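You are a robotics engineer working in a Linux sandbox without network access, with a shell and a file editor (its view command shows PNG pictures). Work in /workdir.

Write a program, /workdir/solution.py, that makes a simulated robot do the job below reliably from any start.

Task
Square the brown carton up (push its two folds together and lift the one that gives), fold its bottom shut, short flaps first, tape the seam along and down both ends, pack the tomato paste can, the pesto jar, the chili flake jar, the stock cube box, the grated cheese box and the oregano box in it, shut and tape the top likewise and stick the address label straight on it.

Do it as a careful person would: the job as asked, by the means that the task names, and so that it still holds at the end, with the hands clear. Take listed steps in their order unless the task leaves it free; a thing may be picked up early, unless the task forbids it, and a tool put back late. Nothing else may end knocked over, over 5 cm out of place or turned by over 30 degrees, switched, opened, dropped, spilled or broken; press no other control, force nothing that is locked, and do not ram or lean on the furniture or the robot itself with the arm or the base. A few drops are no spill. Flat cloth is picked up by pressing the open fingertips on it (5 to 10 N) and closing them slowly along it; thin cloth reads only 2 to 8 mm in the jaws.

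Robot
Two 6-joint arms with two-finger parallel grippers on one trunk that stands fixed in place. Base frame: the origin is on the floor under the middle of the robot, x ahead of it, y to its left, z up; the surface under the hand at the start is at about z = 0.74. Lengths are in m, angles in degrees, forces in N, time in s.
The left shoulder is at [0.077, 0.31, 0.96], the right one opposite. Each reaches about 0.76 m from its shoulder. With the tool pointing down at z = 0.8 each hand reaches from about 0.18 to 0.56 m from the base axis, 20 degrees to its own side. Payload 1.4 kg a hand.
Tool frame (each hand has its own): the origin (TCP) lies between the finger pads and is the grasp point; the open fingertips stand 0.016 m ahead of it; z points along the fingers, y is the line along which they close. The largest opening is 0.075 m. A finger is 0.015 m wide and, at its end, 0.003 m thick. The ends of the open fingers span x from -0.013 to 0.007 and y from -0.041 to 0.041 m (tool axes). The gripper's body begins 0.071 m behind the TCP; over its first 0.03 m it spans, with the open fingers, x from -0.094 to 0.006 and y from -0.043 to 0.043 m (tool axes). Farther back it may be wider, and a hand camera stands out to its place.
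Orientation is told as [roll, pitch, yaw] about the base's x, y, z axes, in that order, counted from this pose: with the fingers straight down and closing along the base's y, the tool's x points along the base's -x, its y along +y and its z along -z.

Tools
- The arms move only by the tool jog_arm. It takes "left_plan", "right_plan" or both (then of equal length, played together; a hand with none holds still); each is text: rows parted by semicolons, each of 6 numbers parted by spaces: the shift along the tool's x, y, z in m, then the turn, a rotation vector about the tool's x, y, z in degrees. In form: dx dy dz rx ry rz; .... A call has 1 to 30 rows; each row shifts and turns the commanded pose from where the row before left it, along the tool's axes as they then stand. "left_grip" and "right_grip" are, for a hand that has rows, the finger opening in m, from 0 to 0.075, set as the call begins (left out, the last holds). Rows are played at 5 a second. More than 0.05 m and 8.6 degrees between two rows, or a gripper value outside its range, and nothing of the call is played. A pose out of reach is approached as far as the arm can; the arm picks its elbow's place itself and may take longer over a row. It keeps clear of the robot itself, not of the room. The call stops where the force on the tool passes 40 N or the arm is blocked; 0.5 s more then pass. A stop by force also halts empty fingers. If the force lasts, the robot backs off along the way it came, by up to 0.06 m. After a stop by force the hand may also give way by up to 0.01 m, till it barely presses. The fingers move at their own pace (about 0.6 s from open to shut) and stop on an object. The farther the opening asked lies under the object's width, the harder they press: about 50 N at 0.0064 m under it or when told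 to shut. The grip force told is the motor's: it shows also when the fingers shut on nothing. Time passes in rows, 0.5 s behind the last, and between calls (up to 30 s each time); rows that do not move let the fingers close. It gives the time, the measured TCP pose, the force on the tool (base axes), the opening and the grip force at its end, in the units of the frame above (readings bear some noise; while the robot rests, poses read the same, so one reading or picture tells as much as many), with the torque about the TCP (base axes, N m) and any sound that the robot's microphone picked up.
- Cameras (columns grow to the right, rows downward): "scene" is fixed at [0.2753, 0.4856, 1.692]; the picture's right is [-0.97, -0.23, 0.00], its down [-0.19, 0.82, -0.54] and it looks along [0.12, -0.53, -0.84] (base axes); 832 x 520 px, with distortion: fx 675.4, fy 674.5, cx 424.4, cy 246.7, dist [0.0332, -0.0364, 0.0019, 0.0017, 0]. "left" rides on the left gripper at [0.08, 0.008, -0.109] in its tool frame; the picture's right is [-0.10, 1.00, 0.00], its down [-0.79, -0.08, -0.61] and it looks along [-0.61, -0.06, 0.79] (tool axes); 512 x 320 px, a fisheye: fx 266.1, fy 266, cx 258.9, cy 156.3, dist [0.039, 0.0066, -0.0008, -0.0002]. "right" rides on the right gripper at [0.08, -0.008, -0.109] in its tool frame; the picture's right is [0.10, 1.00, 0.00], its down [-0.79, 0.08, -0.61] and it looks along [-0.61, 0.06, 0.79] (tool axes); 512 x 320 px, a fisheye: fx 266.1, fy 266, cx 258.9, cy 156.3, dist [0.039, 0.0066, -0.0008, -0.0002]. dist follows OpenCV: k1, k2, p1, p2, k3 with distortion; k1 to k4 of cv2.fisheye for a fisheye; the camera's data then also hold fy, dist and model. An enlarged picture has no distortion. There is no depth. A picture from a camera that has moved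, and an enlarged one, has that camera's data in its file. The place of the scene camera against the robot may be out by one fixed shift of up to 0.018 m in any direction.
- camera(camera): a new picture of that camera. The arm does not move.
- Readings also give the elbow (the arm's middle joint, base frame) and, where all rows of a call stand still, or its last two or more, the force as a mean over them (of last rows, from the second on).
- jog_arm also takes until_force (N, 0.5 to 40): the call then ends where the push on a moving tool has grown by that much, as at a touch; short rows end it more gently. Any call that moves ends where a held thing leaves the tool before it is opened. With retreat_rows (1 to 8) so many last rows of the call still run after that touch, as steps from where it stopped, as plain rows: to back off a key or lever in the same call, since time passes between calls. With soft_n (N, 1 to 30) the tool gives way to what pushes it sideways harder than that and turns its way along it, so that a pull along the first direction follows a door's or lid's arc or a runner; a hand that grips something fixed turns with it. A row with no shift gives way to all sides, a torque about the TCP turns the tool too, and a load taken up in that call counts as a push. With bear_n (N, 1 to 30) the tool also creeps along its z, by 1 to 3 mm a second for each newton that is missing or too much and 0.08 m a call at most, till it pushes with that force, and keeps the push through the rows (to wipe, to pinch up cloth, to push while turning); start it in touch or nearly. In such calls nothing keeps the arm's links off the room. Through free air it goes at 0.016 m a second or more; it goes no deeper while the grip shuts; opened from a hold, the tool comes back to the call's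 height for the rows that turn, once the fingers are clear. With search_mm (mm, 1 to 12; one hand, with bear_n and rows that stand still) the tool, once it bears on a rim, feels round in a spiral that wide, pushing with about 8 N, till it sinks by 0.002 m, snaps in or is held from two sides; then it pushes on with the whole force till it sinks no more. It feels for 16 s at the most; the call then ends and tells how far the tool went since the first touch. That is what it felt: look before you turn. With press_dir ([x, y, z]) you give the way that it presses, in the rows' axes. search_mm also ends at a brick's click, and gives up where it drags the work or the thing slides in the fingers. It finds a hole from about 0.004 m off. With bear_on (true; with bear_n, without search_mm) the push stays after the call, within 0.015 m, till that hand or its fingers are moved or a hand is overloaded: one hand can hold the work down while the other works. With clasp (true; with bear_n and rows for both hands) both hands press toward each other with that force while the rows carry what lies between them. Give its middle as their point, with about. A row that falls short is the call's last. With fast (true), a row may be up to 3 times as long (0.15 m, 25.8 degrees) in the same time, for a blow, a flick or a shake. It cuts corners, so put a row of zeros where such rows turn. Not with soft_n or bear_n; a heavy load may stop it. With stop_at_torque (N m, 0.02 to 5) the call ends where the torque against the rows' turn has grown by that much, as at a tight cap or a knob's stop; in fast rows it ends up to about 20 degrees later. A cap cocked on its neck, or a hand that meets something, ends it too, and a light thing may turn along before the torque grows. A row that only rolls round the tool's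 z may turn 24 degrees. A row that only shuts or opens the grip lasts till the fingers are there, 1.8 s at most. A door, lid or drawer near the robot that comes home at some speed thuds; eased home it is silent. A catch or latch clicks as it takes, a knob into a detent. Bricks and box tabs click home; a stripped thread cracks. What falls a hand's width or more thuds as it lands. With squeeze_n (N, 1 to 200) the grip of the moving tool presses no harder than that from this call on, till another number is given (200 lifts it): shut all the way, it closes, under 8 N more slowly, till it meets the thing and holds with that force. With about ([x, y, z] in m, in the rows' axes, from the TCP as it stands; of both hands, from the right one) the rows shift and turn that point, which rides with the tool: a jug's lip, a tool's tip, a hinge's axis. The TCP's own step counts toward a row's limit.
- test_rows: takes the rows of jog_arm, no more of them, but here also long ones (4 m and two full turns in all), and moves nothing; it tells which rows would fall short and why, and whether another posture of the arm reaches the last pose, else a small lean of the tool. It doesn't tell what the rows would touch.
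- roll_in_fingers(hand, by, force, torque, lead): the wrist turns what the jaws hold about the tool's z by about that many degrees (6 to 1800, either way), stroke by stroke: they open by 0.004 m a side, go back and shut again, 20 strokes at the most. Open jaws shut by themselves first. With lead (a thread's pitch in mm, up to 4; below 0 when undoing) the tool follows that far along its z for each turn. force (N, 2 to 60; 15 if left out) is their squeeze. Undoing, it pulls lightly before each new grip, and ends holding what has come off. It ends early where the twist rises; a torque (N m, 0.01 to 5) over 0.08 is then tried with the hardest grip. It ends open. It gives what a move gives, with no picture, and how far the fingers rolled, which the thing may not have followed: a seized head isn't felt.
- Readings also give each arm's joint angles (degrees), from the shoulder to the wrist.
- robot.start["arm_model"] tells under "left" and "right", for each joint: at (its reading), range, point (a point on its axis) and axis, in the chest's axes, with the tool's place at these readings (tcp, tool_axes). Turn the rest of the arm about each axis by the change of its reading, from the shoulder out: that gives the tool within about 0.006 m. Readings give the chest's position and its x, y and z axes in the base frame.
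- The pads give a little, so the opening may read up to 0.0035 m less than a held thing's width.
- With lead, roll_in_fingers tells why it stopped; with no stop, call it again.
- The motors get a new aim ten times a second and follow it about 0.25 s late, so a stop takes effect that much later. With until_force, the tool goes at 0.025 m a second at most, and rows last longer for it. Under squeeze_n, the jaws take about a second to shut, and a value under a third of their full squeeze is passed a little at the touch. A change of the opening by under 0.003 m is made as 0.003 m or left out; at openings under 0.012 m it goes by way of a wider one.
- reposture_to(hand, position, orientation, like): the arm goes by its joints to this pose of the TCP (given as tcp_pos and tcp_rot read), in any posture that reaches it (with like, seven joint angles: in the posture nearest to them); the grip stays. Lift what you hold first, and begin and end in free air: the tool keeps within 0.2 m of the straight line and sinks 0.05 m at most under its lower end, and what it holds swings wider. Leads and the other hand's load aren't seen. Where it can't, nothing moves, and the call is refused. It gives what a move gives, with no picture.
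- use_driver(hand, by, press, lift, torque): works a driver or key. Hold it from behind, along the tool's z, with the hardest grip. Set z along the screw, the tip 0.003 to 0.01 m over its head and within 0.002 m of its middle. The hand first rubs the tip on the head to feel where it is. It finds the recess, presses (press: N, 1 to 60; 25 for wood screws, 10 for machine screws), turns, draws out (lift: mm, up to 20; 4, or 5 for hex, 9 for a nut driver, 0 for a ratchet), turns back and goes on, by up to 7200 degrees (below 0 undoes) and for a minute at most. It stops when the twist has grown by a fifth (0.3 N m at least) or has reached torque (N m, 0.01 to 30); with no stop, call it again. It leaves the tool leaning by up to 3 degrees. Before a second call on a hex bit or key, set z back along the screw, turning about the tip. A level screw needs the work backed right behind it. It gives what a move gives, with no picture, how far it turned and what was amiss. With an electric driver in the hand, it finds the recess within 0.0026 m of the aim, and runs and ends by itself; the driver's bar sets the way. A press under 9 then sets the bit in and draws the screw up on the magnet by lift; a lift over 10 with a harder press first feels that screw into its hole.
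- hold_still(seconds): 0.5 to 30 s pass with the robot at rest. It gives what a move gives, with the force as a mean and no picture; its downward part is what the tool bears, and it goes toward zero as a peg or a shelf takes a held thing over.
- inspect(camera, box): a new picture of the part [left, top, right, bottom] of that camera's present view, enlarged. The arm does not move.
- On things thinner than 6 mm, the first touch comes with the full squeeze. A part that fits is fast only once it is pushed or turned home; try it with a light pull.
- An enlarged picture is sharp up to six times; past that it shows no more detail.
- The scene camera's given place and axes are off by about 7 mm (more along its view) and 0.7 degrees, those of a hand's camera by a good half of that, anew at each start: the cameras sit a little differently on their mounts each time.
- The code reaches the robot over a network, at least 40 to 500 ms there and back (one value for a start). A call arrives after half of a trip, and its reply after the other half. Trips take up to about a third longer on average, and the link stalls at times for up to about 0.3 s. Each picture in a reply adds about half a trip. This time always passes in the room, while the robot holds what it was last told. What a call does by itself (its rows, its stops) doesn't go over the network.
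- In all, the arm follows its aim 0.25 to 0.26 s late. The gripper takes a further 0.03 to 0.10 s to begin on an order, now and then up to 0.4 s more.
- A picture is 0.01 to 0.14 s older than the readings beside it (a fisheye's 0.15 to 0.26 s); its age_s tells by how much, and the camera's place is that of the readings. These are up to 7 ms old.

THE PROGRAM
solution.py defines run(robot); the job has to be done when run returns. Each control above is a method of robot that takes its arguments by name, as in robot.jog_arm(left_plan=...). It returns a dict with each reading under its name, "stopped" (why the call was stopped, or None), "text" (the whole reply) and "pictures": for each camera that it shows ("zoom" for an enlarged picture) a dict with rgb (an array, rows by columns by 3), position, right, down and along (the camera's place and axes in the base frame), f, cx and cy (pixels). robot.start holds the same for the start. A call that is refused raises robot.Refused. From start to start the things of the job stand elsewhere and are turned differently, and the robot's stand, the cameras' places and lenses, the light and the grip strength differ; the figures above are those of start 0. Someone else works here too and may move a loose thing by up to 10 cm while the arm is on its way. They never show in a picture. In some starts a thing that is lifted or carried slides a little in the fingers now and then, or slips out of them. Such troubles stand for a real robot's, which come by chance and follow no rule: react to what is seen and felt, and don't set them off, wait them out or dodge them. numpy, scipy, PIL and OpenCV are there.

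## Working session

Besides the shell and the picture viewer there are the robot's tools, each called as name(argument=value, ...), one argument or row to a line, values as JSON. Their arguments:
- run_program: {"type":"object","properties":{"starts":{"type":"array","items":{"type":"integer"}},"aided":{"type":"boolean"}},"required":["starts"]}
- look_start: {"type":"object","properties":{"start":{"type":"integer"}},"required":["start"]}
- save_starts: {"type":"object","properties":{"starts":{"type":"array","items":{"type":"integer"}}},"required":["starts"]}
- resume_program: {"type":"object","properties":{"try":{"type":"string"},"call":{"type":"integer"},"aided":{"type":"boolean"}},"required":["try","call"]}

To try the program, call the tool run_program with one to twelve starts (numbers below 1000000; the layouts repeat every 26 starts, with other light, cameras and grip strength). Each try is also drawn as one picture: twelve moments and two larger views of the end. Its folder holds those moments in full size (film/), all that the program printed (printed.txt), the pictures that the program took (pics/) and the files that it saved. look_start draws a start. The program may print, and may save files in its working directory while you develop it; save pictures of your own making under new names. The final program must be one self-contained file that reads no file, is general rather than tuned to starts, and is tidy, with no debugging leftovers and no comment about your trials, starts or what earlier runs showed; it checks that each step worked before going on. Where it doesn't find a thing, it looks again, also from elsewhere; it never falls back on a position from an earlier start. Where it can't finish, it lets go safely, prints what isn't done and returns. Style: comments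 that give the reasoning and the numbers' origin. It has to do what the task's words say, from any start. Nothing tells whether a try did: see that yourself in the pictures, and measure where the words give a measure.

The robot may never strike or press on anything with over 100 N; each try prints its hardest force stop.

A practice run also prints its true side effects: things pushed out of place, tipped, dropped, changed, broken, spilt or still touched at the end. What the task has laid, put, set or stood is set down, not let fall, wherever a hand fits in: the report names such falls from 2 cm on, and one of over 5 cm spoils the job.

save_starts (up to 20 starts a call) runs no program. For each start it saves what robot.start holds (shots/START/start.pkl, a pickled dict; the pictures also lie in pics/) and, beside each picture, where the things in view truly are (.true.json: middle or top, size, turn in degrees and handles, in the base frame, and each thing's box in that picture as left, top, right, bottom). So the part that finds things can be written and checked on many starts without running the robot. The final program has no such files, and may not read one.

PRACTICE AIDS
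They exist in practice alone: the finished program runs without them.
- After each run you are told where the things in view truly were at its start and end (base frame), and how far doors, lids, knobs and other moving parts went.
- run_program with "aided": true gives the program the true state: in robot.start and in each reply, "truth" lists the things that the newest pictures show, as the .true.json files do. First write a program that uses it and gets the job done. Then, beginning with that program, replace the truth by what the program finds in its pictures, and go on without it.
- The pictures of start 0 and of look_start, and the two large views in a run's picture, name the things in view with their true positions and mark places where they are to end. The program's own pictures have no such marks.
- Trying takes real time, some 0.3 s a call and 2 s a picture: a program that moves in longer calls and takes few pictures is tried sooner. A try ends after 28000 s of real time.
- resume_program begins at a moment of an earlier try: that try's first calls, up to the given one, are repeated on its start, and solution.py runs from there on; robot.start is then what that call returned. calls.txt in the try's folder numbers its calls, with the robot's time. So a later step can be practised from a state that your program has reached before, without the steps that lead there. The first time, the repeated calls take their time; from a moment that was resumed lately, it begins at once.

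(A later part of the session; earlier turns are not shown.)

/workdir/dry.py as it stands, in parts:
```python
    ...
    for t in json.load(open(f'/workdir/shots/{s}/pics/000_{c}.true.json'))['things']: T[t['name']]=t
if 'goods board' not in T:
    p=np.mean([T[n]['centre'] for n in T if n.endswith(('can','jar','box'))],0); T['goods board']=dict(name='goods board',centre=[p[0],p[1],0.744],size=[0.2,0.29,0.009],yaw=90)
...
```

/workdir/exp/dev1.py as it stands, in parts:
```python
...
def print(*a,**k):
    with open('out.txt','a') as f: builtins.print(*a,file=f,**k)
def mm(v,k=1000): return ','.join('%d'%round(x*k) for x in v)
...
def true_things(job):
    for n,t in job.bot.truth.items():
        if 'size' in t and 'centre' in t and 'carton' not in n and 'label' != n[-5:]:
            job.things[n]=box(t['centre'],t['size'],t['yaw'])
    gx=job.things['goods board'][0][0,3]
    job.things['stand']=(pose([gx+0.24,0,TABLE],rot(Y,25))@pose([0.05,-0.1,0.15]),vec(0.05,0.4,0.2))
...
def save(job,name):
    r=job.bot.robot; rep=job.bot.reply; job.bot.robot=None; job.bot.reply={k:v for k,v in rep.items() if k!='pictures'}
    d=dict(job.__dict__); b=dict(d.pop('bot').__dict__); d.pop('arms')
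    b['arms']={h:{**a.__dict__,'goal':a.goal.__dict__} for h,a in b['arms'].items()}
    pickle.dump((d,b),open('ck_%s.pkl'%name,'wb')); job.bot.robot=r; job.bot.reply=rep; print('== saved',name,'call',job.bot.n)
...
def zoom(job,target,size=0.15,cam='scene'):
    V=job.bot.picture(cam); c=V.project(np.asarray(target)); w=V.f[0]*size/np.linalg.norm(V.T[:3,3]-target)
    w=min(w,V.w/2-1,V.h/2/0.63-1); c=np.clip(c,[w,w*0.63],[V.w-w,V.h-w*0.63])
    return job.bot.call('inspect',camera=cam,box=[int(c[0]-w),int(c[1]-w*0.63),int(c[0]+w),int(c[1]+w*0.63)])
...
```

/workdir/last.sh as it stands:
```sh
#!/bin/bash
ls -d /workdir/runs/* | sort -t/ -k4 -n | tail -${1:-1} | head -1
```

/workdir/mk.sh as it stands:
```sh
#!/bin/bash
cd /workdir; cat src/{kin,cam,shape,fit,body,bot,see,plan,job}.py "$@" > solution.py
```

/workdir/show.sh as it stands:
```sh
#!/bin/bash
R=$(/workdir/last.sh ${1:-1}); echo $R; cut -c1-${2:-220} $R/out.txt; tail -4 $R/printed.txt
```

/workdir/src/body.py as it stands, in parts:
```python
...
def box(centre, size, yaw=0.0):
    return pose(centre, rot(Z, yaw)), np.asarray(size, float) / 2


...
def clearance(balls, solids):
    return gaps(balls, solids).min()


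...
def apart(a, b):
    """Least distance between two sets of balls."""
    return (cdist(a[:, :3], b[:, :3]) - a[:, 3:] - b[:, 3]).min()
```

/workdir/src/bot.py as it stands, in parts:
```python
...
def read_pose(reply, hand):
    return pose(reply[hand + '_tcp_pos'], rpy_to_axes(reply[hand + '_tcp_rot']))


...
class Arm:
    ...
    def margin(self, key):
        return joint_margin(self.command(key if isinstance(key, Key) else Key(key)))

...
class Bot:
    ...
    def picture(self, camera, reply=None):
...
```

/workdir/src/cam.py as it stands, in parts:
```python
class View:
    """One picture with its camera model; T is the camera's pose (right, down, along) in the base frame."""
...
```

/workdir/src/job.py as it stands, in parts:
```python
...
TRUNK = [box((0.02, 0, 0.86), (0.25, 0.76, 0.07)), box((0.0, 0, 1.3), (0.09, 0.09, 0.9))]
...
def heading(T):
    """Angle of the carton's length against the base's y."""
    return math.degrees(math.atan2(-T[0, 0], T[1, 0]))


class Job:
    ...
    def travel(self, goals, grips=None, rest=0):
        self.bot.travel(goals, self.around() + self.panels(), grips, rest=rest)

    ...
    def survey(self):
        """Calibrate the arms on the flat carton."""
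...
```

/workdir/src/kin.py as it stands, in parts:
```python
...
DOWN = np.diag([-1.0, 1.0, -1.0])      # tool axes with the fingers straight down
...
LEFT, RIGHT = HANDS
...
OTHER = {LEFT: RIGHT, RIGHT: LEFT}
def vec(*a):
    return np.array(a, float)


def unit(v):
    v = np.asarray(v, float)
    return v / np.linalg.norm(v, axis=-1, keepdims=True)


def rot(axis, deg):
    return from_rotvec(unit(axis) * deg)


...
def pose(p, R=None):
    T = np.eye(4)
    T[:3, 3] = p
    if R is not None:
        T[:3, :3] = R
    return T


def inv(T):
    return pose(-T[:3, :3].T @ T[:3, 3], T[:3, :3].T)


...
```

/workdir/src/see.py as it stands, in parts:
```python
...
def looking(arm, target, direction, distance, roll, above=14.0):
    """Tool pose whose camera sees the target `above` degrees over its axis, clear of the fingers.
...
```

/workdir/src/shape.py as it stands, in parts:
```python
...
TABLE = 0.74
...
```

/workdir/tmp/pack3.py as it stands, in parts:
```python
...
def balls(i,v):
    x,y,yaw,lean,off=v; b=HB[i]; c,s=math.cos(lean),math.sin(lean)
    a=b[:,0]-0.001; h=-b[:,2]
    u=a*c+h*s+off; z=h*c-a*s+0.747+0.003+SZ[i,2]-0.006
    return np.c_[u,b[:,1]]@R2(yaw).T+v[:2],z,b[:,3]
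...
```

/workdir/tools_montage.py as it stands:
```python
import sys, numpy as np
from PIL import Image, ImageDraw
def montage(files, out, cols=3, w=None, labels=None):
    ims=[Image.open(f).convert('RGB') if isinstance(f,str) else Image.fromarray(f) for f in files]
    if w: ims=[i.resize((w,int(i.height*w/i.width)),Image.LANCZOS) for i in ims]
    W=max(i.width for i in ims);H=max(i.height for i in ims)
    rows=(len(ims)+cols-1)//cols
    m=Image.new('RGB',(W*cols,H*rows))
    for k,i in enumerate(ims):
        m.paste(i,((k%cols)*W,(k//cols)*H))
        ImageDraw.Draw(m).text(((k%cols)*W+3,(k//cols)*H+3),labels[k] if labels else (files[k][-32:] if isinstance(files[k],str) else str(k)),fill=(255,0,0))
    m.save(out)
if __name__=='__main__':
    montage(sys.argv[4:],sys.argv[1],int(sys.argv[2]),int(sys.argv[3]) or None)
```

resume_program(
  try="076_start7",
  call=471,
  aided=true,
)

```text
start 7: the program ran to its end; ended at 881 s after 13 calls; force stops 0; side effects: none; picture: runs/077_start7/film.png
truly, at the start (base frame, m): brown carton middle [0.451, -0.115, 0.742], turned -85.0 degrees; tomato paste can middle [0.545, 0.136, 0.78], turned 83.0 degrees; brown carton inside top [0.407, -0.119, 0.828], turned -85.0 degrees; pesto jar middle [0.447, 0.14, 0.782], turned 88.0 degrees; chili flake jar middle [0.349, 0.143, 0.784], turned 93.0 degrees; stock cube box middle [0.548, 0.236, 0.764], turned 87.0 degrees; grated cheese box middle [0.45, 0.24, 0.778], turned 92.0 degrees; oregano box middle [0.352, 0.243, 0.774], turned 86.0 degrees; address label middle [0.608, -0.493, 0.815], turned -89.0 degrees; brown carton front bottom flap middle [0.357, -0.123, 0.742], turned to 0.0 degrees (shut 90.0, open 0.0); brown carton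 left bottom flap middle [0.358, -0.088, 0.749], turned to 0.0 degrees (shut 90.0, open 0.0); brown carton back bottom flap middle [0.373, -0.293, 0.752], turned to 0.0 degrees (shut 90.0, open 0.0); brown carton left wall middle [0.448, -0.08, 0.749], turned to 2.0 degrees (shut 90.0, open 0.0); brown carton back wall middle [0.467, -0.284, 0.752], turned to 178.0 degrees (shut 90.0, open 0.0); brown carton left top flap middle [0.537, -0.072, 0.749], turned to 0.0 degrees (shut 90.0, open 0.0); brown carton front top flap middle [0.544, -0.106, 0.742], turned to 0.0 degrees (shut 90.0, open 0.0)
truly, at the end (base frame, m): brown carton middle [0.499, -0.075, 0.792], turned -68.0 degrees; chili flake jar middle [0.398, -0.13, 0.778], turned 21.0 degrees; stock cube box middle [0.475, -0.166, 0.762], turned 124.0 degrees; grated cheese box middle [0.42, -0.188, 0.776], turned 106.0 degrees; oregano box middle [0.442, -0.097, 0.768], turned -68.0 degrees; address label middle [0.608, -0.493, 0.815], turned -89.0 degrees; label feeder middle [0.634, -0.492, 0.777], turned -89.0 degrees; brown carton right wall middle [0.466, -0.223, 0.792], turned to 87.8 degrees (shut 90.0, open 0.0); red tape gun middle [0.405, -0.63, 0.778], turned 90.0 degrees; brown carton right top flap middle [0.448, -0.184, 0.84], turned to 88.9 degrees (shut 90.0, open 0.0); packing board middle [0.403, -0.628, 0.744], turned -90.0 degrees; brown carton right bottom flap middle [0.448, -0.184, 0.745], turned to 89.7 degrees (shut 90.0, open 0.0); brown carton back top flap middle [0.373, -0.133, 0.869], turned to 52.5 degrees (shut 90.0, open 0.0); brown carton back wall middle [0.341, -0.146, 0.792], turned to 92.2 degrees (shut 90.0, open 0.0); red napkin middle [0.619, -0.708, 0.758], its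 own corners [[0.614, -0.793, 0.741], [0.533, -0.675, 0.741], [0.562, -0.663, 0.741], [0.719, -0.675, 0.741]], 29% lying open; brown carton front top flap middle [0.467, -0.088, 0.869], turned to 53.1 degrees (shut 90.0, open 0.0)
truly, parts that move: brown carton front bottom flap turns from 90 (shut) to 0 (open) degrees: 0 at the start, 0 to 90 on the way, 90 at the end; brown carton left bottom flap turns from 90 (shut) to 0 (open) degrees: 0 at the start, 0 to 0 on the way, 0 at the end; brown carton back bottom flap turns from 90 (shut) to 0 (open) degrees: 0 at the start, 0 to 90 on the way, 90 at the end; brown carton left wall turns from 90 (shut) to 0 (open) degrees: 2 at the start, 2 to 87.8 on the way, 87.8 at the end; brown carton back wall turns from 90 (shut) to 0 (open) degrees: 178 at the start, 92.2 to 178 on the way, 92.2 at the end; brown carton left top flap turns from 90 (shut) to 0 (open) degrees: 0 at the start, 0 to 97.3 on the way, 88.9 at the end; brown carton front top flap turns from 90 (shut) to 0 (open) degrees: 0 at the start, 0 to 90.3 on the way, 53.1 at the end; brown carton back top flap turns from 90 (shut) to 0 (open) degrees: 0.1 at the start, 0.1 to 89.7 on the way, 52.5 at the end
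```

```bash
cd /workdir && ./show.sh 1 460; R=$(./last.sh); python3 tools_montage.py tmp/m.png 2 780 $(ls $R/pics/*zoom.png | tail -4)
```

```text
/workdir/runs/077_start7
     {'name': 'red tape gun', 'centre': [0.405, -0.63, 0.778], 'size': [0.307, 0.125, 0.058], 'yaw': 90.0, 'tilt': 0, 'foot_top_z': [0.749, 0.807], 'handles': [[0.422, -0.724, 0.778]]}
     {'name': 'red tape gun', 'centre': [0.405, -0.63, 0.778], 'size': [0.307, 0.125, 0.058], 'yaw': 90.0, 'tilt': 0, 'foot_top_z': [0.749, 0.807], 'handles': [[0.422, -0.724, 0.778]]}
[{'name': 'address label', 'centre': [0.608, -0.493, 0.815], 'size': [0.076, 0.114, 0.0], 'yaw': -89.0, 'tilt': 0, 'foot_top_z': [0.814, 0.816]}, {'name': 'label feeder', 'centre': [0.634, -0.492, 0.777], 'size': [0.12, 0.118, 0.075], 'yaw': -89.0, 'tilt': 0, 'foot_top_z': [0.74, 0.815]}]
[{'name': 'address label', 'centre': [0.608, -0.493, 0.815], 'size': [0.076, 0.114, 0.0], 'yaw': -89.0, 'tilt': 0, 'foot_top_z': [0.814, 0.816]}, {'name': 'label feeder', 'centre': [0.634, -0.492, 0.777], 'size': [0.12, 0.118, 0.075], 'yaw': -89.0, 'tilt': 0, 'foot_top_z': [0.74, 0.815]}]
```

View /workdir/tmp/m.png

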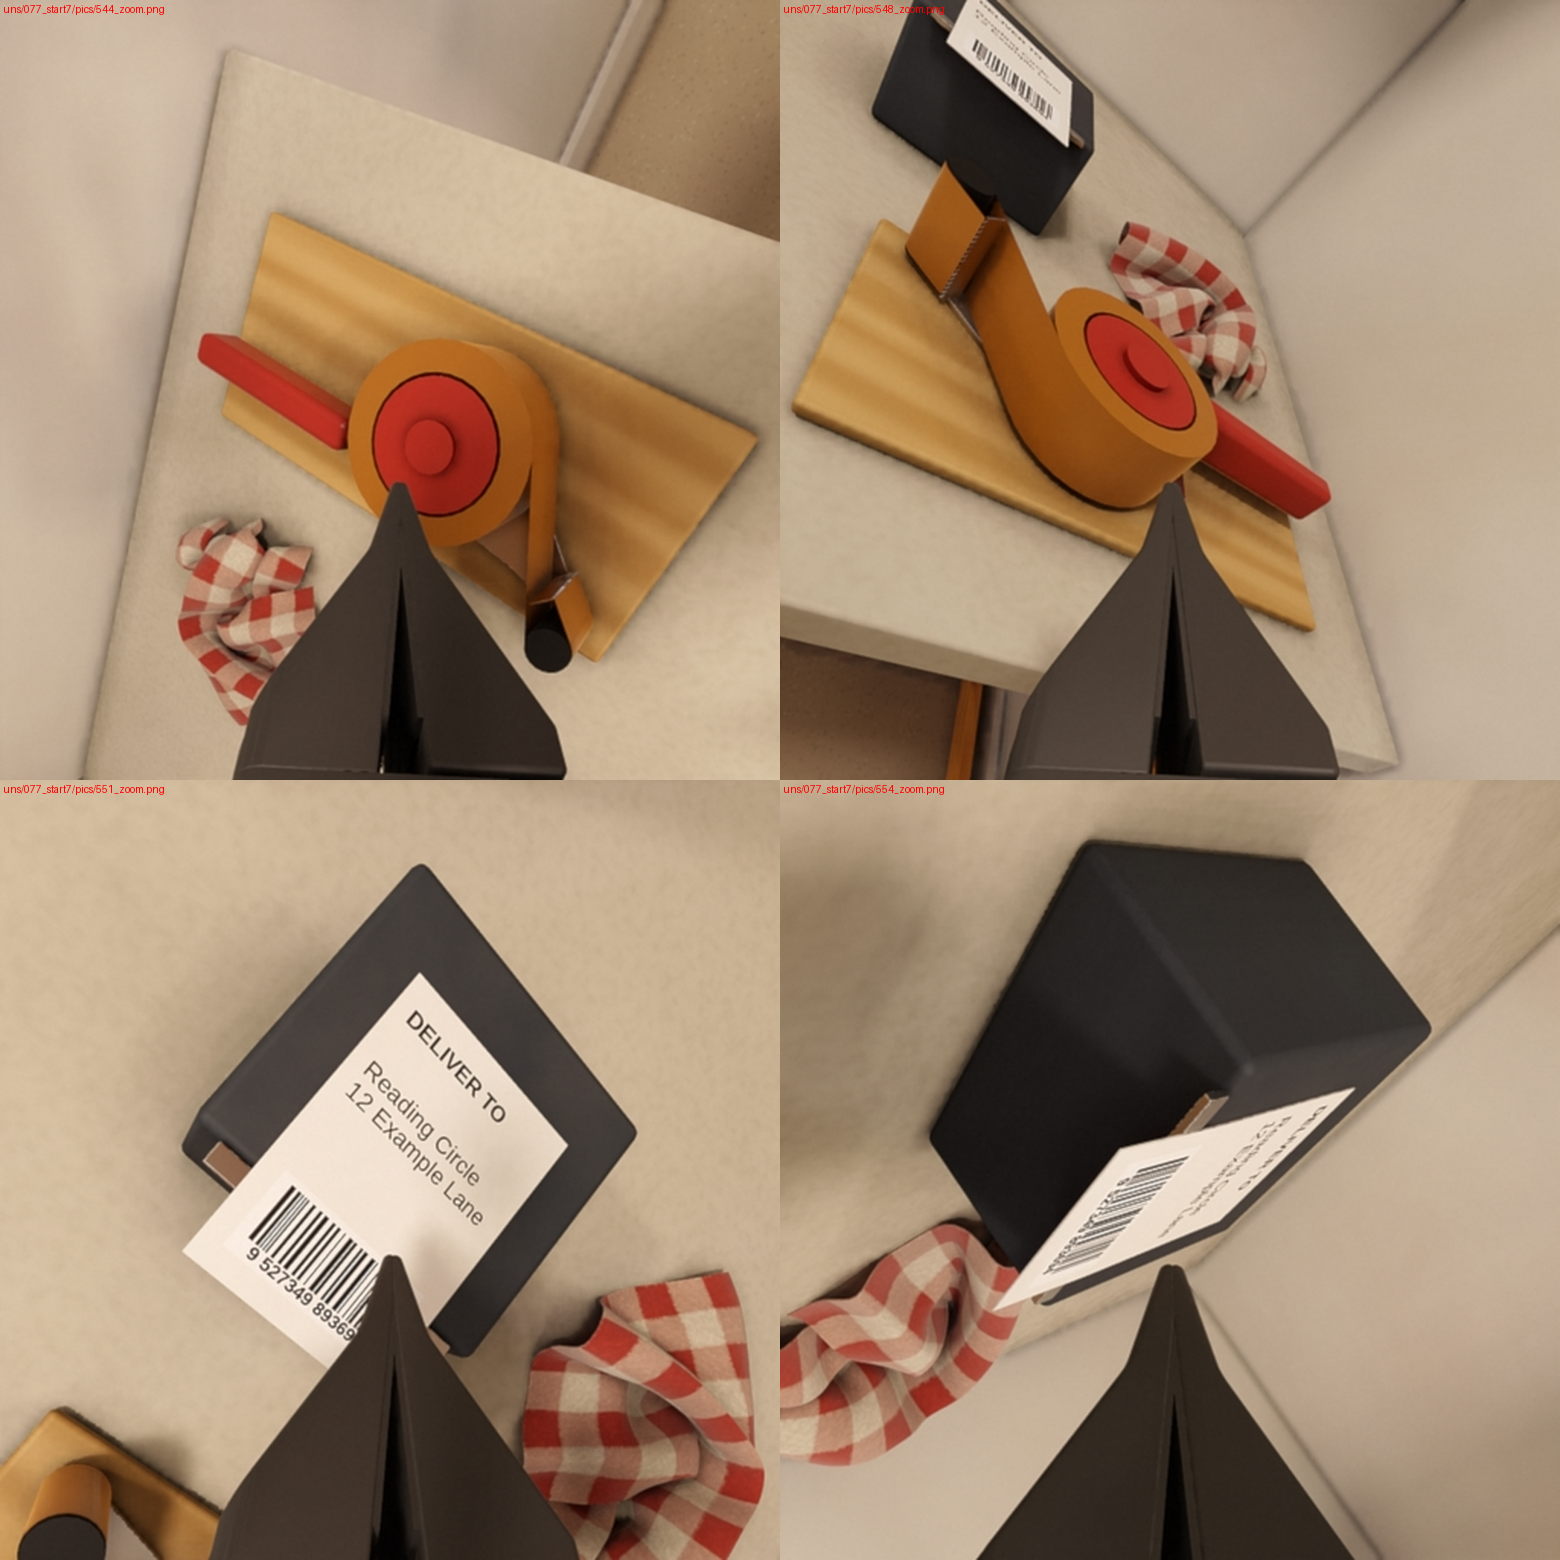

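```bash
cd /workdir && cat src/see.py src/fit.py src/cam.py
```

```text
FLAT = 2.3                          # degrees the flat carton's walls stand open by themselves
APEXES = vec([0.007, -0.039, 0.016], [0.007, 0.039, 0.016])     # the open fingers' corners nearest the camera


def looking(arm, target, direction, distance, roll, above=14.0):
    """Tool pose whose camera sees the target `above` degrees over its axis, clear of the fingers.

    roll turns the picture; at 0 its lower edge is the one away from the robot.
    """
    d = unit(direction)
    down = rot(d, roll) @ unit(X + Z - d * np.dot(X + Z, d))
    R = np.column_stack([np.cross(down, d), down, d]) @ rot(X, -above)
    return pose(np.asarray(target) - distance * d, R) @ inv(arm.mount)


def looks_at(arm, target, obstacles, distances, tilt=40, rolls=150, count=500):
    """Reachable, free poses that see the target from up to `tilt` degrees off the vertical."""
    rng, poses = np.random.default_rng(1), []
    for _ in range(count):
        direction = rot(Z, rng.uniform(0, 360)) @ rot(Y, tilt * math.sqrt(rng.uniform())) @ -Z
        T = looking(arm, target, direction, rng.uniform(*distances), rng.uniform(-rolls, rolls))
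        if arm.margin(T) > 5 and clearance(arm.balls(T), obstacles) > 0.035:
            poses.append(T)
    return poses


def spread_out(hand, poses, count):
    """Those of the poses that differ most in their joint angles, in an order that makes a short way."""
    q = np.array([inverse(hand, T) for T in poses]) * vec(2, 2, 1.5, 1, 1, 0.6)
    chosen = [int(np.argmin(np.linalg.norm(q - np.median(q, 0), axis=1)))]
    while len(chosen) < min(count, len(poses)):
        chosen.append(int(np.argmax(cdist(q, q[chosen]).min(1))))
    order = min(itertools.permutations(chosen), key=lambda o: np.abs(np.diff(q[list(o)], axis=0)).max(1).sum())
    return [poses[i] for i in order]


class Grid:
    """A level raster over the table, on which pictures are laid as if seen from straight above."""

    def __init__(self, low, high, cell):
        self.low, self.cell = np.asarray(low, float), cell
        self.xy = np.stack(np.meshgrid(*(np.arange(a, b, cell) for a, b in zip(low, high)), indexing='ij'), -1)

    def lay(self, view, height):
        """The colours at that height, and where the view shows them."""
        pixels = view.project(np.dstack([self.xy, np.full(self.xy.shape[:2], height)]))
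        return view.sample(pixels, view.smooth), view.visible(pixels)

    def match(self, image, template, angles):
        """Best score and x, y, angle of a template(x, y) laid over the image."""
        half = int(0.26 / self.cell)
        xy = np.stack(np.meshgrid(*[np.arange(-half, half + 1) * self.cell] * 2, indexing='ij'), -1)
        best = (-np.inf, None)
        for angle in angles:
            local = xy @ rot(Z, angle)[:2, :2]
            kernel = template(local[..., 0], local[..., 1]).astype(np.float32)
            score = cv2.filter2D(image.astype(np.float32), -1, kernel / np.abs(kernel).sum(), borderType=cv2.BORDER_CONSTANT)
            i = np.unravel_index(np.argmax(score), score.shape)
            if score[i] > best[0]:
                best = (score[i], vec(*self.xy[i], angle))
        return best


def warmth(colour):
    return np.log((colour[..., 0] + 8) / (colour[..., 2] + 8))


def rectangle(x, y, length, width):
    return (np.abs(x) < length / 2) & (np.abs(y) < width / 2)


def find_flat_carton(views):
    """Rough x, y, angle of the flat carton's front wall: the one big brown rectangle on the table."""
    grid = Grid((0.15, -0.6), (0.8, 0.45), 0.005)
    votes, seen = 0.0, 0.0
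    for view in views:
        colour, visible = grid.lay(view, TABLE + 0.008)
        votes, seen = votes + visible * np.where(warmth(colour) > 0.6, 1.0, -1.0), seen + visible
    size = HEIGHT + 2 * FLAP, LENGTH + WIDTH
    score, (x, y, angle) = grid.match(votes / np.maximum(seen, 1), lambda a, b: 2.0 * rectangle(a, b, *size)
                                      - rectangle(a, b, size[0] + 0.06, size[1] + 0.06), range(-48, 49, 3))
    if score < 0.5:
        raise Trouble('no flat carton in view')
    return vec(*(vec(x, y) + WIDTH / 2 * rot(Z, angle)[:2, 1]), angle)


def fingertips(views, guesses):
    """Pixels of the two open fingertips; they stay dark in all views while the background changes."""
    pale = np.max([v.smooth.max(2) for v in views], 0)
    tips = []
    for u, v in np.rint(guesses).astype(int):
        window = cv2.resize(pale[v - 30:v + 40, u - 34:u + 34], None, fx=4, fy=4)
        level = (np.percentile(window[-60:], 10) + np.median(window[:40])) / 2
        _, parts = cv2.connectedComponents((window < level).astype(np.uint8))
        rows, columns = np.nonzero(parts == np.bincount(parts[-1][parts[-1] > 0]).argmax())
        tips.append((u - 34.4 + columns[rows < rows.min() + 20].mean() / 4, v - 30.5 + rows.min() / 4))
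    return np.array(tips)


def calibrate(bot, views, place):
    """Fit both arms' errors and the flat carton's place to the hand cameras' views of its outline.

    The fingertips, seen in the same views, tie each camera to its fingers.
    """
    own = {h: [v for v in views if v.hand == h] for h in HANDS}
    tips = {h: fingertips(own[h], own[h][0].project(APEXES, bot.arms[h].mount)) for h in HANDS}

    def errors(x):
        return {LEFT: x[3:21], RIGHT: x[21:]}

    def model(x):
        return carton_panels(lying(*x[:3]), FLAT), [bot.arms[v.hand].camera(v.q, errors(x)[v.hand]) for v in views]

    def tip_misfit(x):
        return np.concatenate([(own[h][0].project(APEXES, bot.arms[h].mount @ small_pose(e[12:])) - tips[h]).ravel()
                               for h, e in errors(x).items()]) / 0.7

    # Each view is first placed by itself, for the readings may be six degrees out.
    panels, alone = carton_panels(lying(*place), FLAT), []
    for view in views:
        x, _, share = fit_outline([view], lambda x: (panels, [view.T @ small_pose(x)]), np.zeros(6),
                                  [0.012] * 3 + [3.0] * 3, (45, 20, 10, 5, 3))
        if share[0] > 0.5:
            points = placed(panels, *outline(view, view.T @ small_pose(x), panels, 0.03)[:2])
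            alone.append((view, points, view.project(points, view.T @ small_pose(x))))
    x0, sigma = np.r_[place, ERROR_MEAN, ERROR_MEAN], np.r_[0.03, 0.03, 5.0, ERROR_SPREAD, ERROR_SPREAD]

    def rough_misfit(u):
        x = x0 + sigma * u
        moved = lying(*x[:3]) @ inv(lying(*place))
        return np.concatenate([u, tip_misfit(x)] + [
            (v.project(apply(moved, points), bot.arms[v.hand].camera(v.q, errors(x)[v.hand])) - pixels).ravel() / 5
            for v, points, pixels in alone])

    x = x0 + sigma * least_squares(rough_misfit, np.zeros(len(x0)), loss='soft_l1', max_nfev=12).x
    x, _, shares = fit_outline(views, model, x0, sigma, (8, 4, 3), extra=tip_misfit, start=x)
    if min(np.median([s for s, v in zip(shares, views) if v.hand == h]) for h in HANDS) < 0.5:
        raise Trouble('the views of the flat carton do not fit together')
    for hand, error in errors(x).items():
        arm = bot.arms[hand]
        arm.error = error
        arm.goal = Key(arm.tool())
    for view in views:
        view.T = bot.arms[view.hand].camera(view.q)
    return x[:3]


def card_edge(view, pixels, normals, reach):
    """How much each place along the normals looks like brown card ending in front of something pale."""
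    s = np.arange(-reach - 6, reach + 6.01, 0.5)
    places = pixels[:, None] + s[None, :, None] * normals[:, None]
    colour = np.log(view.sample(places, view.smooth) + 8)
    warm = colour[..., 0] - colour[..., 2]          # card reads 0.8 to 1.0, the table 0.2 to 0.35
    blue = np.exp(colour[..., 2])
    rise = (blue[:, 14:-10] - blue[:, 10:-14]) / blue[:, 16:-8]
    score = np.clip(rise, 0, 1) * (warm[:, :-24] > 0.58) * (warm[:, 18:-6] < 0.55)
    return score * view.visible(places[:, 12:-12])


def fit_outline(views, model, x0, sigma, reaches=(40, 12, 5, 3), edge=card_edge, extra=None, start=None):
    """Fit parameters x so that a model's outline lies on the edges seen.

    model(x) gives the boxes and a camera pose for each view; sigma is how far x may lie from x0;
    extra(x) gives further misfits, in units of their errors.
    Returns x, its covariance and, per view, the share of outline points that found an edge.
    """
    x0, sigma = np.asarray(x0, float), np.asarray(sigma, float)
    x, rng = x0 if start is None else start, np.random.default_rng(0)
    for reach in reaches:
        boxes, cameras = model(x)
        seen = [outline(v, c, boxes) for v, c in zip(views, cameras)]
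        if sum(len(s[0]) for s in seen) < 12:
            return x, np.diag(sigma ** 2), [0.0] * len(views)
        columns = []
        for step in np.diag(sigma * 0.01):
            moved, cameras = model(x + step)
            columns.append(np.concatenate([((v.project(placed(moved, o, p), c) - px) * n).sum(1)
                                           for v, c, (o, p, px, n) in zip(views, cameras, seen)]) * 100)
        J = np.column_stack(columns)
        score = np.vstack([edge(v, s[2], s[3], reach) for v, s in zip(views, seen) if len(s[0])])
        here = (x - x0) / sigma
        if reach > 15:
            x = x + sigma * vote(J, score, here, rng)
            continue
        offset, strength = peaks(score)
        found = strength > 0.12
        move, prior, pull = np.zeros(len(x)), np.eye(len(x)), -here
        if extra:
            misfit = extra(x)
            K = np.column_stack([(extra(x + step) - misfit) * 100 for step in np.diag(sigma * 0.01)])
            prior, pull = prior + K.T @ K, pull - K.T @ misfit
        for scale in (reach / 2, reach / 4, max(reach / 8, 0.5)):
            weight = found / (1 + ((offset - J @ move) / scale) ** 2) ** 2
            # Neighbouring points share their errors, so each counts as if it were good to 2 pixels only.
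            H = J.T @ (J * weight[:, None]) / 4 + prior
            move = np.linalg.solve(H, J.T @ (weight * offset) / 4 + pull)
        x = x + sigma * move
    good = found & (np.abs(offset - J @ move) < 1.5)
    parts = np.split(good, np.cumsum([len(s[0]) for s in seen])[:-1])
    return x, np.linalg.inv(H) * np.outer(sigma, sigma), [p.sum() / max(len(p), 1) for p in parts]


def peaks(score):
    """Place (pixels from the middle) and height of each row's best edge, nearer ones preferred."""
    middle = (score.shape[1] - 1) / 2
    i = np.argmax(score * (1 - 0.4 * np.abs(np.arange(score.shape[1]) - middle) / middle), 1)
    window = np.clip(i[:, None] + np.arange(-3, 4), 0, score.shape[1] - 1)
    near = np.take_along_axis(score, window, 1)
    top = near.max(1)
    weight = np.maximum(near - 0.5 * top[:, None], 0) + 1e-9
    return ((window * weight).sum(1) / weight.sum(1) - middle) / 2, top


def vote(J, score, here, rng):
    """Coarse search: the step (in sigmas) that lays most outline points near an edge."""
    rows = np.arange(len(score))[::max(1, len(score) // 250)]
    middle = (score.shape[1] - 1) // 2
    hit = (score[rows] > 0.12).astype(np.float32)
    tries = rng.normal(size=(3000, J.shape[1])) - here
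    for width, spread in ((14, 0.35), (8, 0.15), (4, 0.06), (2, 0.0)):
        soft = cv2.blur(cv2.dilate(hit, np.ones((1, 2 * width + 1))), (2 * width + 1, 1))
        soft[:, [0, -1]] = 0
        place = np.clip(np.rint(2 * tries @ J[rows].T).astype(int) + middle, 0, 2 * middle)
        merit = soft[np.arange(len(rows)), place].mean(1) - 0.003 * ((tries + here) ** 2).sum(1)
        best = tries[np.argsort(-merit)[:20]]
        tries = np.vstack([best, np.repeat(best, 60, 0) + spread * rng.normal(size=(1200, J.shape[1]))])
    return best[0]


class View:
    """One picture with its camera model; T is the camera's pose (right, down, along) in the base frame."""

    def __init__(self, pic):
        self.rgb = np.ascontiguousarray(pic['rgb'])
        self.smooth = cv2.GaussianBlur(self.rgb.astype(np.float32), (0, 0), 0.7)
        self.h, self.w = self.rgb.shape[:2]
        U, _, Vt = np.linalg.svd(np.column_stack([pic['right'], pic['down'], pic['along']]))
        self.T = pose(pic['position'], U @ Vt)
        self.f = vec(pic['f'], pic.get('fy', pic['f']))
        self.c = vec(pic['cx'], pic['cy'])
        self.hidden = np.zeros((self.h, self.w), np.uint8)
        self.model = pic.get('model')
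        self.dist = np.asarray(pic.get('dist', np.zeros(5)), float)

    def _distort(self, xy):
        if self.model != 'radial':
            return xy
        k1, k2, p1, p2, k3 = self.dist
        x, y = xy[..., 0], xy[..., 1]
        r2 = np.minimum(x * x + y * y, 1.2)
        k = 1 + r2 * (k1 + r2 * (k2 + r2 * k3))
        return np.stack([x * k + 2 * p1 * x * y + p2 * (r2 + 2 * x * x),
                         y * k + p1 * (r2 + 2 * y * y) + 2 * p2 * x * y], -1)

    def _bend(self, angle):
        a2 = angle * angle
        k = self.dist
        return 1 + a2 * (k[0] + a2 * (k[1] + a2 * (k[2] + a2 * k[3])))

    def project(self, points, T=None):
        p = apply(inv(self.T if T is None else T), points)
        if self.model == 'fisheye':
            r = np.maximum(np.hypot(p[..., 0], p[..., 1]), 1e-9)
            angle = np.minimum(np.arctan2(r, p[..., 2]), 1.8)
            xy = p[..., :2] * (angle * self._bend(angle) / r)[..., None]
        else:
            xy = self._distort(p[..., :2] / np.maximum(p[..., 2:], 1e-3))
        return xy * self.f + self.c

    def rays(self, pixels, T=None):
        seen = (np.asarray(pixels, float) - self.c) / self.f
        if self.model == 'fisheye':
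            r = np.maximum(np.linalg.norm(seen, axis=-1), 1e-9)
            angle = r
            for _ in range(8):
                angle = r / self._bend(angle)
            d = np.concatenate([seen * (np.sin(angle) / r)[..., None], np.cos(angle)[..., None]], -1)
        else:
            xy = seen
            for _ in range(8):
                xy = xy + seen - self._distort(xy)
            d = unit(np.concatenate([xy, np.ones_like(xy[..., :1])], -1))
        return d @ (self.T if T is None else T)[:3, :3].T

    def on_plane(self, pixels, height):
        d = self.rays(pixels)
        return self.T[:3, 3] + d * ((height - self.T[2, 3]) / d[..., 2])[..., None]

    def inside(self, pixels, border=0):
        u, v = pixels[..., 0], pixels[..., 1]
        return (u >= border) & (v >= border) & (u <= self.w - 1 - border) & (v <= self.h - 1 - border)

    def sample(self, pixels, image=None):
        m = np.asarray(pixels, np.float32)
        return cv2.remap(self.rgb if image is None else image, m[..., 0], m[..., 1], cv2.INTER_LINEAR)

    def hide(self, balls):
        """Mark the pixels that these balls (the robot) may cover."""
        local = apply(inv(self.T), balls[:, :3])
        distance = np.linalg.norm(local, axis=1)
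        seen = (local[:, 2] > 0.3 * distance) & (distance > balls[:, 3] + 0.06)
        for p, r, d in zip(self.project(balls[seen, :3]), balls[seen, 3], distance[seen]):
            cv2.circle(self.hidden, (int(p[0]), int(p[1])), int(self.f[0] * (r + 0.007) / d), 1, -1)

    def visible(self, pixels):
        u = np.clip(pixels[..., 0], 0, self.w - 1).astype(int)
        v = np.clip(pixels[..., 1], 0, self.h - 1).astype(int)
        return self.inside(pixels, 2) & (self.hidden[v, u] == 0)
```

```bash
cd /workdir && python3 - <<'E'
s=open('src/see.py').read()
s=s.replace('''def spread_out(''','''def best_look(arm, target, direction, distance, obstacles, avoid):
    """The reachable, free pose that sees the target most nearly along that direction and from that far."""
    rng, best = np.random.default_rng(1), (-np.inf, None)
    for i in range(1200):
        d = unit(unit(direction) + rng.normal(size=3) * (0.1 + i / 2500))
        far, roll = distance * rng.uniform(0.8, 1.2), rng.uniform(-160, 160)
        merit = d @ unit(direction) - 0.4 * abs(far / distance - 1) - abs(roll) / 4000
        if merit > best[0]:
            T = looking(arm, target, d, far, roll)
            if arm.margin(T) > 5 and clearance(arm.balls(T), obstacles) > 0.03 and apart(arm.balls(T), avoid) > 0.05:
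                best = (merit, T)
    return best[1]


def spread_out(''')
open('src/see.py','w').write(s)
E
cat > exp/s1.py <<'E'
import json
def run(robot):
    job=Job(robot); bot=job.bot; t0=time.process_time()
    unknown = TRUNK + [box((0.6, 0, 0.79), (0.9, 2.0, 0.1)), box((0.82, 0, 0.95), (0.4, 1.2, 0.4))]
    data={'start':[bot.picture(c,bot.reply) for c in ('scene',LEFT,RIGHT)]}
    def dump():
        pickle.dump({k:[{a:b for a,b in v.__dict__.items() if a!='smooth'} for v in vs] for k,vs in data.items()},open('views.pkl','wb')); json.dump(bot.truth,open('truth.json','w'))
    data['carton']=job.survey(); dump()
    c=bot.truth['brown carton']; print('carton error',mm(job.carton[:2,3]-c['centre'][:2]),'%.1f'%(heading(job.carton)-c['yaw']-90),'cpu %.0f'%(time.process_time()-t0))
    def look(key,hand,target,direction,dist,size=None):
        T=best_look(job.arms[hand],vec(*target),vec(*direction),dist,unknown,job.arms[OTHER[hand]].balls())
        if T is None: print('no look',key,target); return
        bot.travel({hand:T},unknown,rest=2); V=bot.picture(hand); data.setdefault(key,[]).append(V)
        if size:
            r=zoom(job,vec(*target),size,hand); W=View(r['pictures']['zoom']); W.T=V.T@inv(read_pose(bot.reply,hand)@job.arms[hand].mount)@W.T; W.hand=hand; W.q=V.q; data.setdefault(key+'_zoom',[]).append(W)
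    for t in ((0.3,-0.3),(0.42,-0.66),(0.58,-0.42),(0.7,-0.15)): look('over',RIGHT,(*t,TABLE),-Z,0.4)
    look('gun',RIGHT,bot.truth['red tape gun']['centre'],-Z,0.27,0.17); look('label',RIGHT,bot.truth['address label']['centre'],-Z,0.2,0.1)
    bot.travel({RIGHT:pose([0.3,-0.42,1.06],rot(Z,-10)@rot(Y,-30)@DOWN)},unknown)
    for t in ((0.3,0.1),(0.45,0.35),(0.7,0.15)): look('over',LEFT,(*t,TABLE),-Z,0.4)
    g=vec(*bot.truth['goods board']['centre'])+0.04*Z
    look('goods',LEFT,g,-Z,0.28); look('goods',LEFT,g,vec(0.6,-0.3,-1),0.28)
    bot.travel({LEFT:pose([0.3,0.42,1.06],rot(Z,10)@rot(Y,-30)@DOWN)},unknown)
    dump(); true_things(job); save(job,'survey'); print('cpu %.0f'%(time.process_time()-t0))
E
./mk.sh exp/dev1.py exp/s1.py; sed -i "s/^if 'goods board' not in T:/T.setdefault('red tape gun',dict(name='red tape gun',centre=[T['address label']['centre'][0]-0.2,T['address label']['centre'][1]-0.14,0.778],size=[0.307,0.125,0.058],yaw=90))\n&/" dry.py; for s in 0 3 19; do python3 dry.py $s 2>&1 | tail -3; cat tmp/dry/out.txt; done
```

```text
dry ok, robot time 96, cpu 2
carton error 0,0 0.0 cpu 1
== saved survey call 57
cpu 2
dry ok, robot time 106, cpu 3
carton error 0,0 0.0 cpu 1
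no look label [0.62, -0.287, 0.815]
== saved survey call 54
cpu 3
dry ok, robot time 104, cpu 3
carton error 0,0 0.0 cpu 1
no look label [0.634, -0.327, 0.815]
== saved survey call 54
cpu 3
```

run_program(
  starts=[0,1,2,3,4,5,6,8,9,10,11,12],
  aided=true,
)

```text
start 0: the program ran to its end; ended at 116 s after 57 calls; force stops 0; side effects: none; picture: runs/078_start0/film.png
truly, at the start (base frame, m): brown carton middle [0.395, -0.124, 0.742], turned -94.0 degrees; tomato paste can middle [0.365, 0.223, 0.78], turned -102.0 degrees; brown carton inside top [0.35, -0.121, 0.828], turned -94.0 degrees; pesto jar middle [0.462, 0.211, 0.782], turned -97.0 degrees; chili flake jar middle [0.56, 0.2, 0.784], turned -92.0 degrees; stock cube box middle [0.353, 0.123, 0.764], turned -98.0 degrees; grated cheese box middle [0.451, 0.112, 0.778], turned -93.0 degrees; oregano box middle [0.548, 0.1, 0.774], turned -99.0 degrees; address label middle [0.52, -0.493, 0.815], turned -86.0 degrees; brown carton left bottom flap middle [0.307, -0.083, 0.749], turned to 0.0 degrees (shut 90.0, open 0.0); brown carton front bottom flap middle [0.301, -0.118, 0.742], turned to 0.0 degrees (shut 90.0, open 0.0); brown carton left wall middle [0.397, -0.089, 0.749], turned to 2.0 degrees (shut 90.0, open 0.0); brown carton back bottom flap middle [0.291, -0.288, 0.752], turned to 0.0 degrees (shut 90.0, open 0.0); brown carton back wall middle [0.385, -0.293, 0.752], turned to 178.0 degrees (shut 90.0, open 0.0); brown carton left top flap middle [0.487, -0.094, 0.749], turned to 0.0 degrees (shut 90.0, open 0.0); brown carton front top flap middle [0.489, -0.129, 0.742], turned to 0.0 degrees (shut 90.0, open 0.0)
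truly, at the end (base frame, m): brown carton middle [0.395, -0.124, 0.742], turned -94.0 degrees; tomato paste can middle [0.365, 0.223, 0.78], turned -102.0 degrees; brown carton inside top [0.35, -0.121, 0.828], turned -94.0 degrees; pesto jar middle [0.462, 0.211, 0.782], turned -97.0 degrees; chili flake jar middle [0.56, 0.2, 0.784], turned -92.0 degrees; stock cube box middle [0.353, 0.123, 0.764], turned -98.0 degrees; grated cheese box middle [0.451, 0.112, 0.778], turned -93.0 degrees; oregano box middle [0.548, 0.1, 0.774], turned -99.0 degrees; address label middle [0.52, -0.493, 0.815], turned -86.0 degrees; red tape gun middle [0.377, -0.605, 0.778], turned 90.0 degrees; brown carton back bottom flap middle [0.291, -0.288, 0.752], turned to 0.0 degrees (shut 90.0, open 0.0); brown carton right wall middle [0.382, -0.329, 0.745], turned to 2.0 degrees (shut 90.0, open 0.0); brown carton back wall middle [0.385, -0.293, 0.752], turned to 178.0 degrees (shut 90.0, open 0.0); brown carton right top flap middle [0.472, -0.334, 0.745], turned to -0.0 degrees (shut 90.0, open 0.0); packing board middle [0.378, -0.604, 0.744], turned -90.0 degrees; brown carton back top flap middle [0.478, -0.299, 0.752], turned to 0.0 degrees (shut 90.0, open 0.0)
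truly, parts that move: brown carton left bottom flap turns from 90 (shut) to 0 (open) degrees: 0 at the start, 0 to 0 on the way, 0 at the end; brown carton front bottom flap turns from 90 (shut) to 0 (open) degrees: 0 at the start, 0 to 0 on the way, 0 at the end; brown carton left wall turns from 90 (shut) to 0 (open) degrees: 2 at the start, 2 to 2 on the way, 2 at the end; brown carton back bottom flap turns from 90 (shut) to 0 (open) degrees: 0 at the start, 0 to 0 on the way, 0 at the end; brown carton back wall turns from 90 (shut) to 0 (open) degrees: 178 at the start, 178 to 178 on the way, 178 at the end; brown carton left top flap turns from 90 (shut) to 0 (open) degrees: 0 at the start, 0 to 0 on the way, 0 at the end; brown carton front top flap turns from 90 (shut) to 0 (open) degrees: 0 at the start, 0 to 0 on the way, 0 at the end; brown carton back top flap turns from 90 (shut) to 0 (open) degrees: 0 at the start, 0 to 0 on the way, 0 at the end

start 1: the program ran to its end; ended at 117 s after 54 calls; force stops 0; side effects: none; picture: runs/078_start1/film.png
truly, at the start (base frame, m): brown carton middle [0.462, -0.07, 0.742], turned -83.0 degrees; tomato paste can middle [0.405, 0.257, 0.78], turned -90.0 degrees; brown carton inside top [0.417, -0.075, 0.828], turned -83.0 degrees; pesto jar middle [0.503, 0.265, 0.782], turned -85.0 degrees; chili flake jar middle [0.6, 0.273, 0.784], turned -80.0 degrees; stock cube box middle [0.413, 0.157, 0.764], turned -86.0 degrees; grated cheese box middle [0.511, 0.165, 0.778], turned -81.0 degrees; oregano box middle [0.609, 0.173, 0.774], turned -87.0 degrees; address label middle [0.623, -0.432, 0.815], turned -55.0 degrees; brown carton front bottom flap middle [0.369, -0.081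, 0.742], turned to 0.0 degrees (shut 90.0, open 0.0); brown carton left bottom flap middle [0.368, -0.045, 0.749], turned to 0.0 degrees (shut 90.0, open 0.0); brown carton back bottom flap middle [0.389, -0.25, 0.752], turned to 0.0 degrees (shut 90.0, open 0.0); brown carton left wall middle [0.458, -0.035, 0.749], turned to 2.0 degrees (shut 90.0, open 0.0); brown carton back wall middle [0.482, -0.238, 0.752], turned to 178.0 degrees (shut 90.0, open 0.0); brown carton left top flap middle [0.547, -0.024, 0.749], turned to 0.0 degrees (shut 90.0, open 0.0); brown carton front top flap middle [0.555, -0.059, 0.742], turned to 0.0 degrees (shut 90.0, open 0.0)
truly, at the end (base frame, m): brown carton middle [0.462, -0.07, 0.742], turned -83.0 degrees; tomato paste can middle [0.405, 0.257, 0.78], turned -90.0 degrees; brown carton inside top [0.417, -0.075, 0.828], turned -83.0 degrees; pesto jar middle [0.503, 0.265, 0.782], turned -85.0 degrees; chili flake jar middle [0.6, 0.273, 0.784], turned -80.0 degrees; stock cube box middle [0.413, 0.157, 0.764], turned -86.0 degrees; grated cheese box middle [0.511, 0.165, 0.778], turned -81.0 degrees; oregano box middle [0.609, 0.173, 0.774], turned -87.0 degrees; address label middle [0.623, -0.432, 0.815], turned -55.0 degrees; red tape gun middle [0.434, -0.587, 0.778], turned 102.0 degrees; brown carton right bottom flap middle [0.397, -0.284, 0.745], turned to -0.0 degrees (shut 90.0, open 0.0); brown carton back bottom flap middle [0.389, -0.25, 0.752], turned to 0.0 degrees (shut 90.0, open 0.0); packing board middle [0.435, -0.587, 0.744], turned -78.0 degrees; brown carton back wall middle [0.482, -0.238, 0.752], turned to 178.0 degrees (shut 90.0, open 0.0); goods board middle [0.507, 0.215, 0.744], turned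 -85.0 degrees
truly, parts that move: brown carton front bottom flap turns from 90 (shut) to 0 (open) degrees: 0 at the start, 0 to 0 on the way, 0 at the end; brown carton left bottom flap turns from 90 (shut) to 0 (open) degrees: 0 at the start, 0 to 0 on the way, 0 at the end; brown carton back bottom flap turns from 90 (shut) to 0 (open) degrees: 0 at the start, 0 to 0 on the way, 0 at the end; brown carton left wall turns from 90 (shut) to 0 (open) degrees: 2 at the start, 2 to 2 on the way, 2 at the end; brown carton back wall turns from 90 (shut) to 0 (open) degrees: 178 at the start, 178 to 178 on the way, 178 at the end; brown carton left top flap turns from 90 (shut) to 0 (open) degrees: 0 at the start, 0 to 0 on the way, 0 at the end; brown carton front top flap turns from 90 (shut) to 0 (open) degrees: 0 at the start, 0 to 0 on the way, 0 at the end; brown carton back top flap turns from 90 (shut) to 0 (open) degrees: 0 at the start, 0 to 0 on the way, 0 at the end

start 2: the program ran to its end; ended at 95 s after 52 calls; force stops 0; side effects: none; picture: runs/078_start2/film.png
truly, at the start (base frame, m): brown carton middle [0.483, -0.138, 0.742], turned -103.0 degrees; tomato paste can middle [0.68, 0.115, 0.78], turned 79.0 degrees; brown carton inside top [0.439, -0.129, 0.828], turned -103.0 degrees; pesto jar middle [0.583, 0.125, 0.782], turned 84.0 degrees; chili flake jar middle [0.485, 0.134, 0.784], turned 89.0 degrees; stock cube box middle [0.69, 0.215, 0.764], turned 83.0 degrees; grated cheese box middle [0.592, 0.224, 0.778], turned 88.0 degrees; oregano box middle [0.495, 0.234, 0.774], turned 82.0 degrees; address label middle [0.614, -0.492, 0.815], turned -85.0 degrees; brown carton front bottom flap middle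 [0.391, -0.118, 0.742], turned to 0.0 degrees (shut 90.0, open 0.0); brown carton left bottom flap middle [0.403, -0.084, 0.749], turned to 0.0 degrees (shut 90.0, open 0.0); brown carton back bottom flap middle [0.354, -0.284, 0.752], turned to 0.0 degrees (shut 90.0, open 0.0); brown carton right bottom flap middle [0.35, -0.319, 0.745], turned to -0.0 degrees (shut 90.0, open 0.0); brown carton left wall middle [0.491, -0.104, 0.749], turned to 2.0 degrees (shut 90.0, open 0.0); brown carton back wall middle [0.446, -0.304, 0.752], turned to 178.0 degrees (shut 90.0, open 0.0); brown carton left top flap middle [0.578, -0.124, 0.749], turned to 0.0 degrees (shut 90.0, open 0.0)
truly, at the end (base frame, m): brown carton middle [0.483, -0.138, 0.742], turned -103.0 degrees; tomato paste can middle [0.68, 0.115, 0.78], turned 79.0 degrees; brown carton inside top [0.439, -0.129, 0.828], turned -103.0 degrees; pesto jar middle [0.583, 0.125, 0.782], turned 84.0 degrees; chili flake jar middle [0.485, 0.134, 0.784], turned 89.0 degrees; stock cube box middle [0.69, 0.215, 0.764], turned 83.0 degrees; grated cheese box middle [0.592, 0.224, 0.778], turned 88.0 degrees; oregano box middle [0.495, 0.234, 0.774], turned 82.0 degrees; address label middle [0.614, -0.492, 0.815], turned -85.0 degrees; brown carton right bottom flap middle [0.35, -0.319, 0.745], turned to -0.0 degrees (shut 90.0, open 0.0); brown carton back bottom flap middle [0.354, -0.284, 0.752], turned to 0.0 degrees (shut 90.0, open 0.0); brown carton right wall middle [0.438, -0.339, 0.745], turned to 2.0 degrees (shut 90.0, open 0.0); red tape gun middle [0.443, -0.627, 0.778], turned 96.0 degrees; brown carton back wall middle [0.446, -0.304, 0.752], turned to 178.0 degrees (shut 90.0, open 0.0);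 brown carton right top flap middle [0.526, -0.358, 0.745], turned to -0.0 degrees (shut 90.0, open 0.0); brown carton back top flap middle [0.537, -0.325, 0.752], turned to 0.0 degrees (shut 90.0, open 0.0)
truly, parts that move: brown carton front bottom flap turns from 90 (shut) to 0 (open) degrees: 0 at the start, 0 to 0 on the way, 0 at the end; brown carton left bottom flap turns from 90 (shut) to 0 (open) degrees: 0 at the start, 0 to 0 on the way, 0 at the end; brown carton back bottom flap turns from 90 (shut) to 0 (open) degrees: 0 at the start, 0 to 0 on the way, 0 at the end; brown carton right bottom flap turns from 90 (shut) to 0 (open) degrees: -0 at the start, -0 to -0 on the way, -0 at the end; brown carton left wall turns from 90 (shut) to 0 (open) degrees: 2 at the start, 2 to 2 on the way, 2 at the end; brown carton back wall turns from 90 (shut) to 0 (open) degrees: 178 at the start, 178 to 178 on the way, 178 at the end; brown carton left top flap turns from 90 (shut) to 0 (open) degrees: 0 at the start, 0 to 0 on the way, 0 at the end; brown carton back top flap turns from 90 (shut) to 0 (open) degrees: 0 at the start, 0 to 0 on the way, 0 at the end

start 3: the program ran to its end; ended at 116 s after 53 calls; force stops 0; side effects: none; picture: runs/078_start3/film.png
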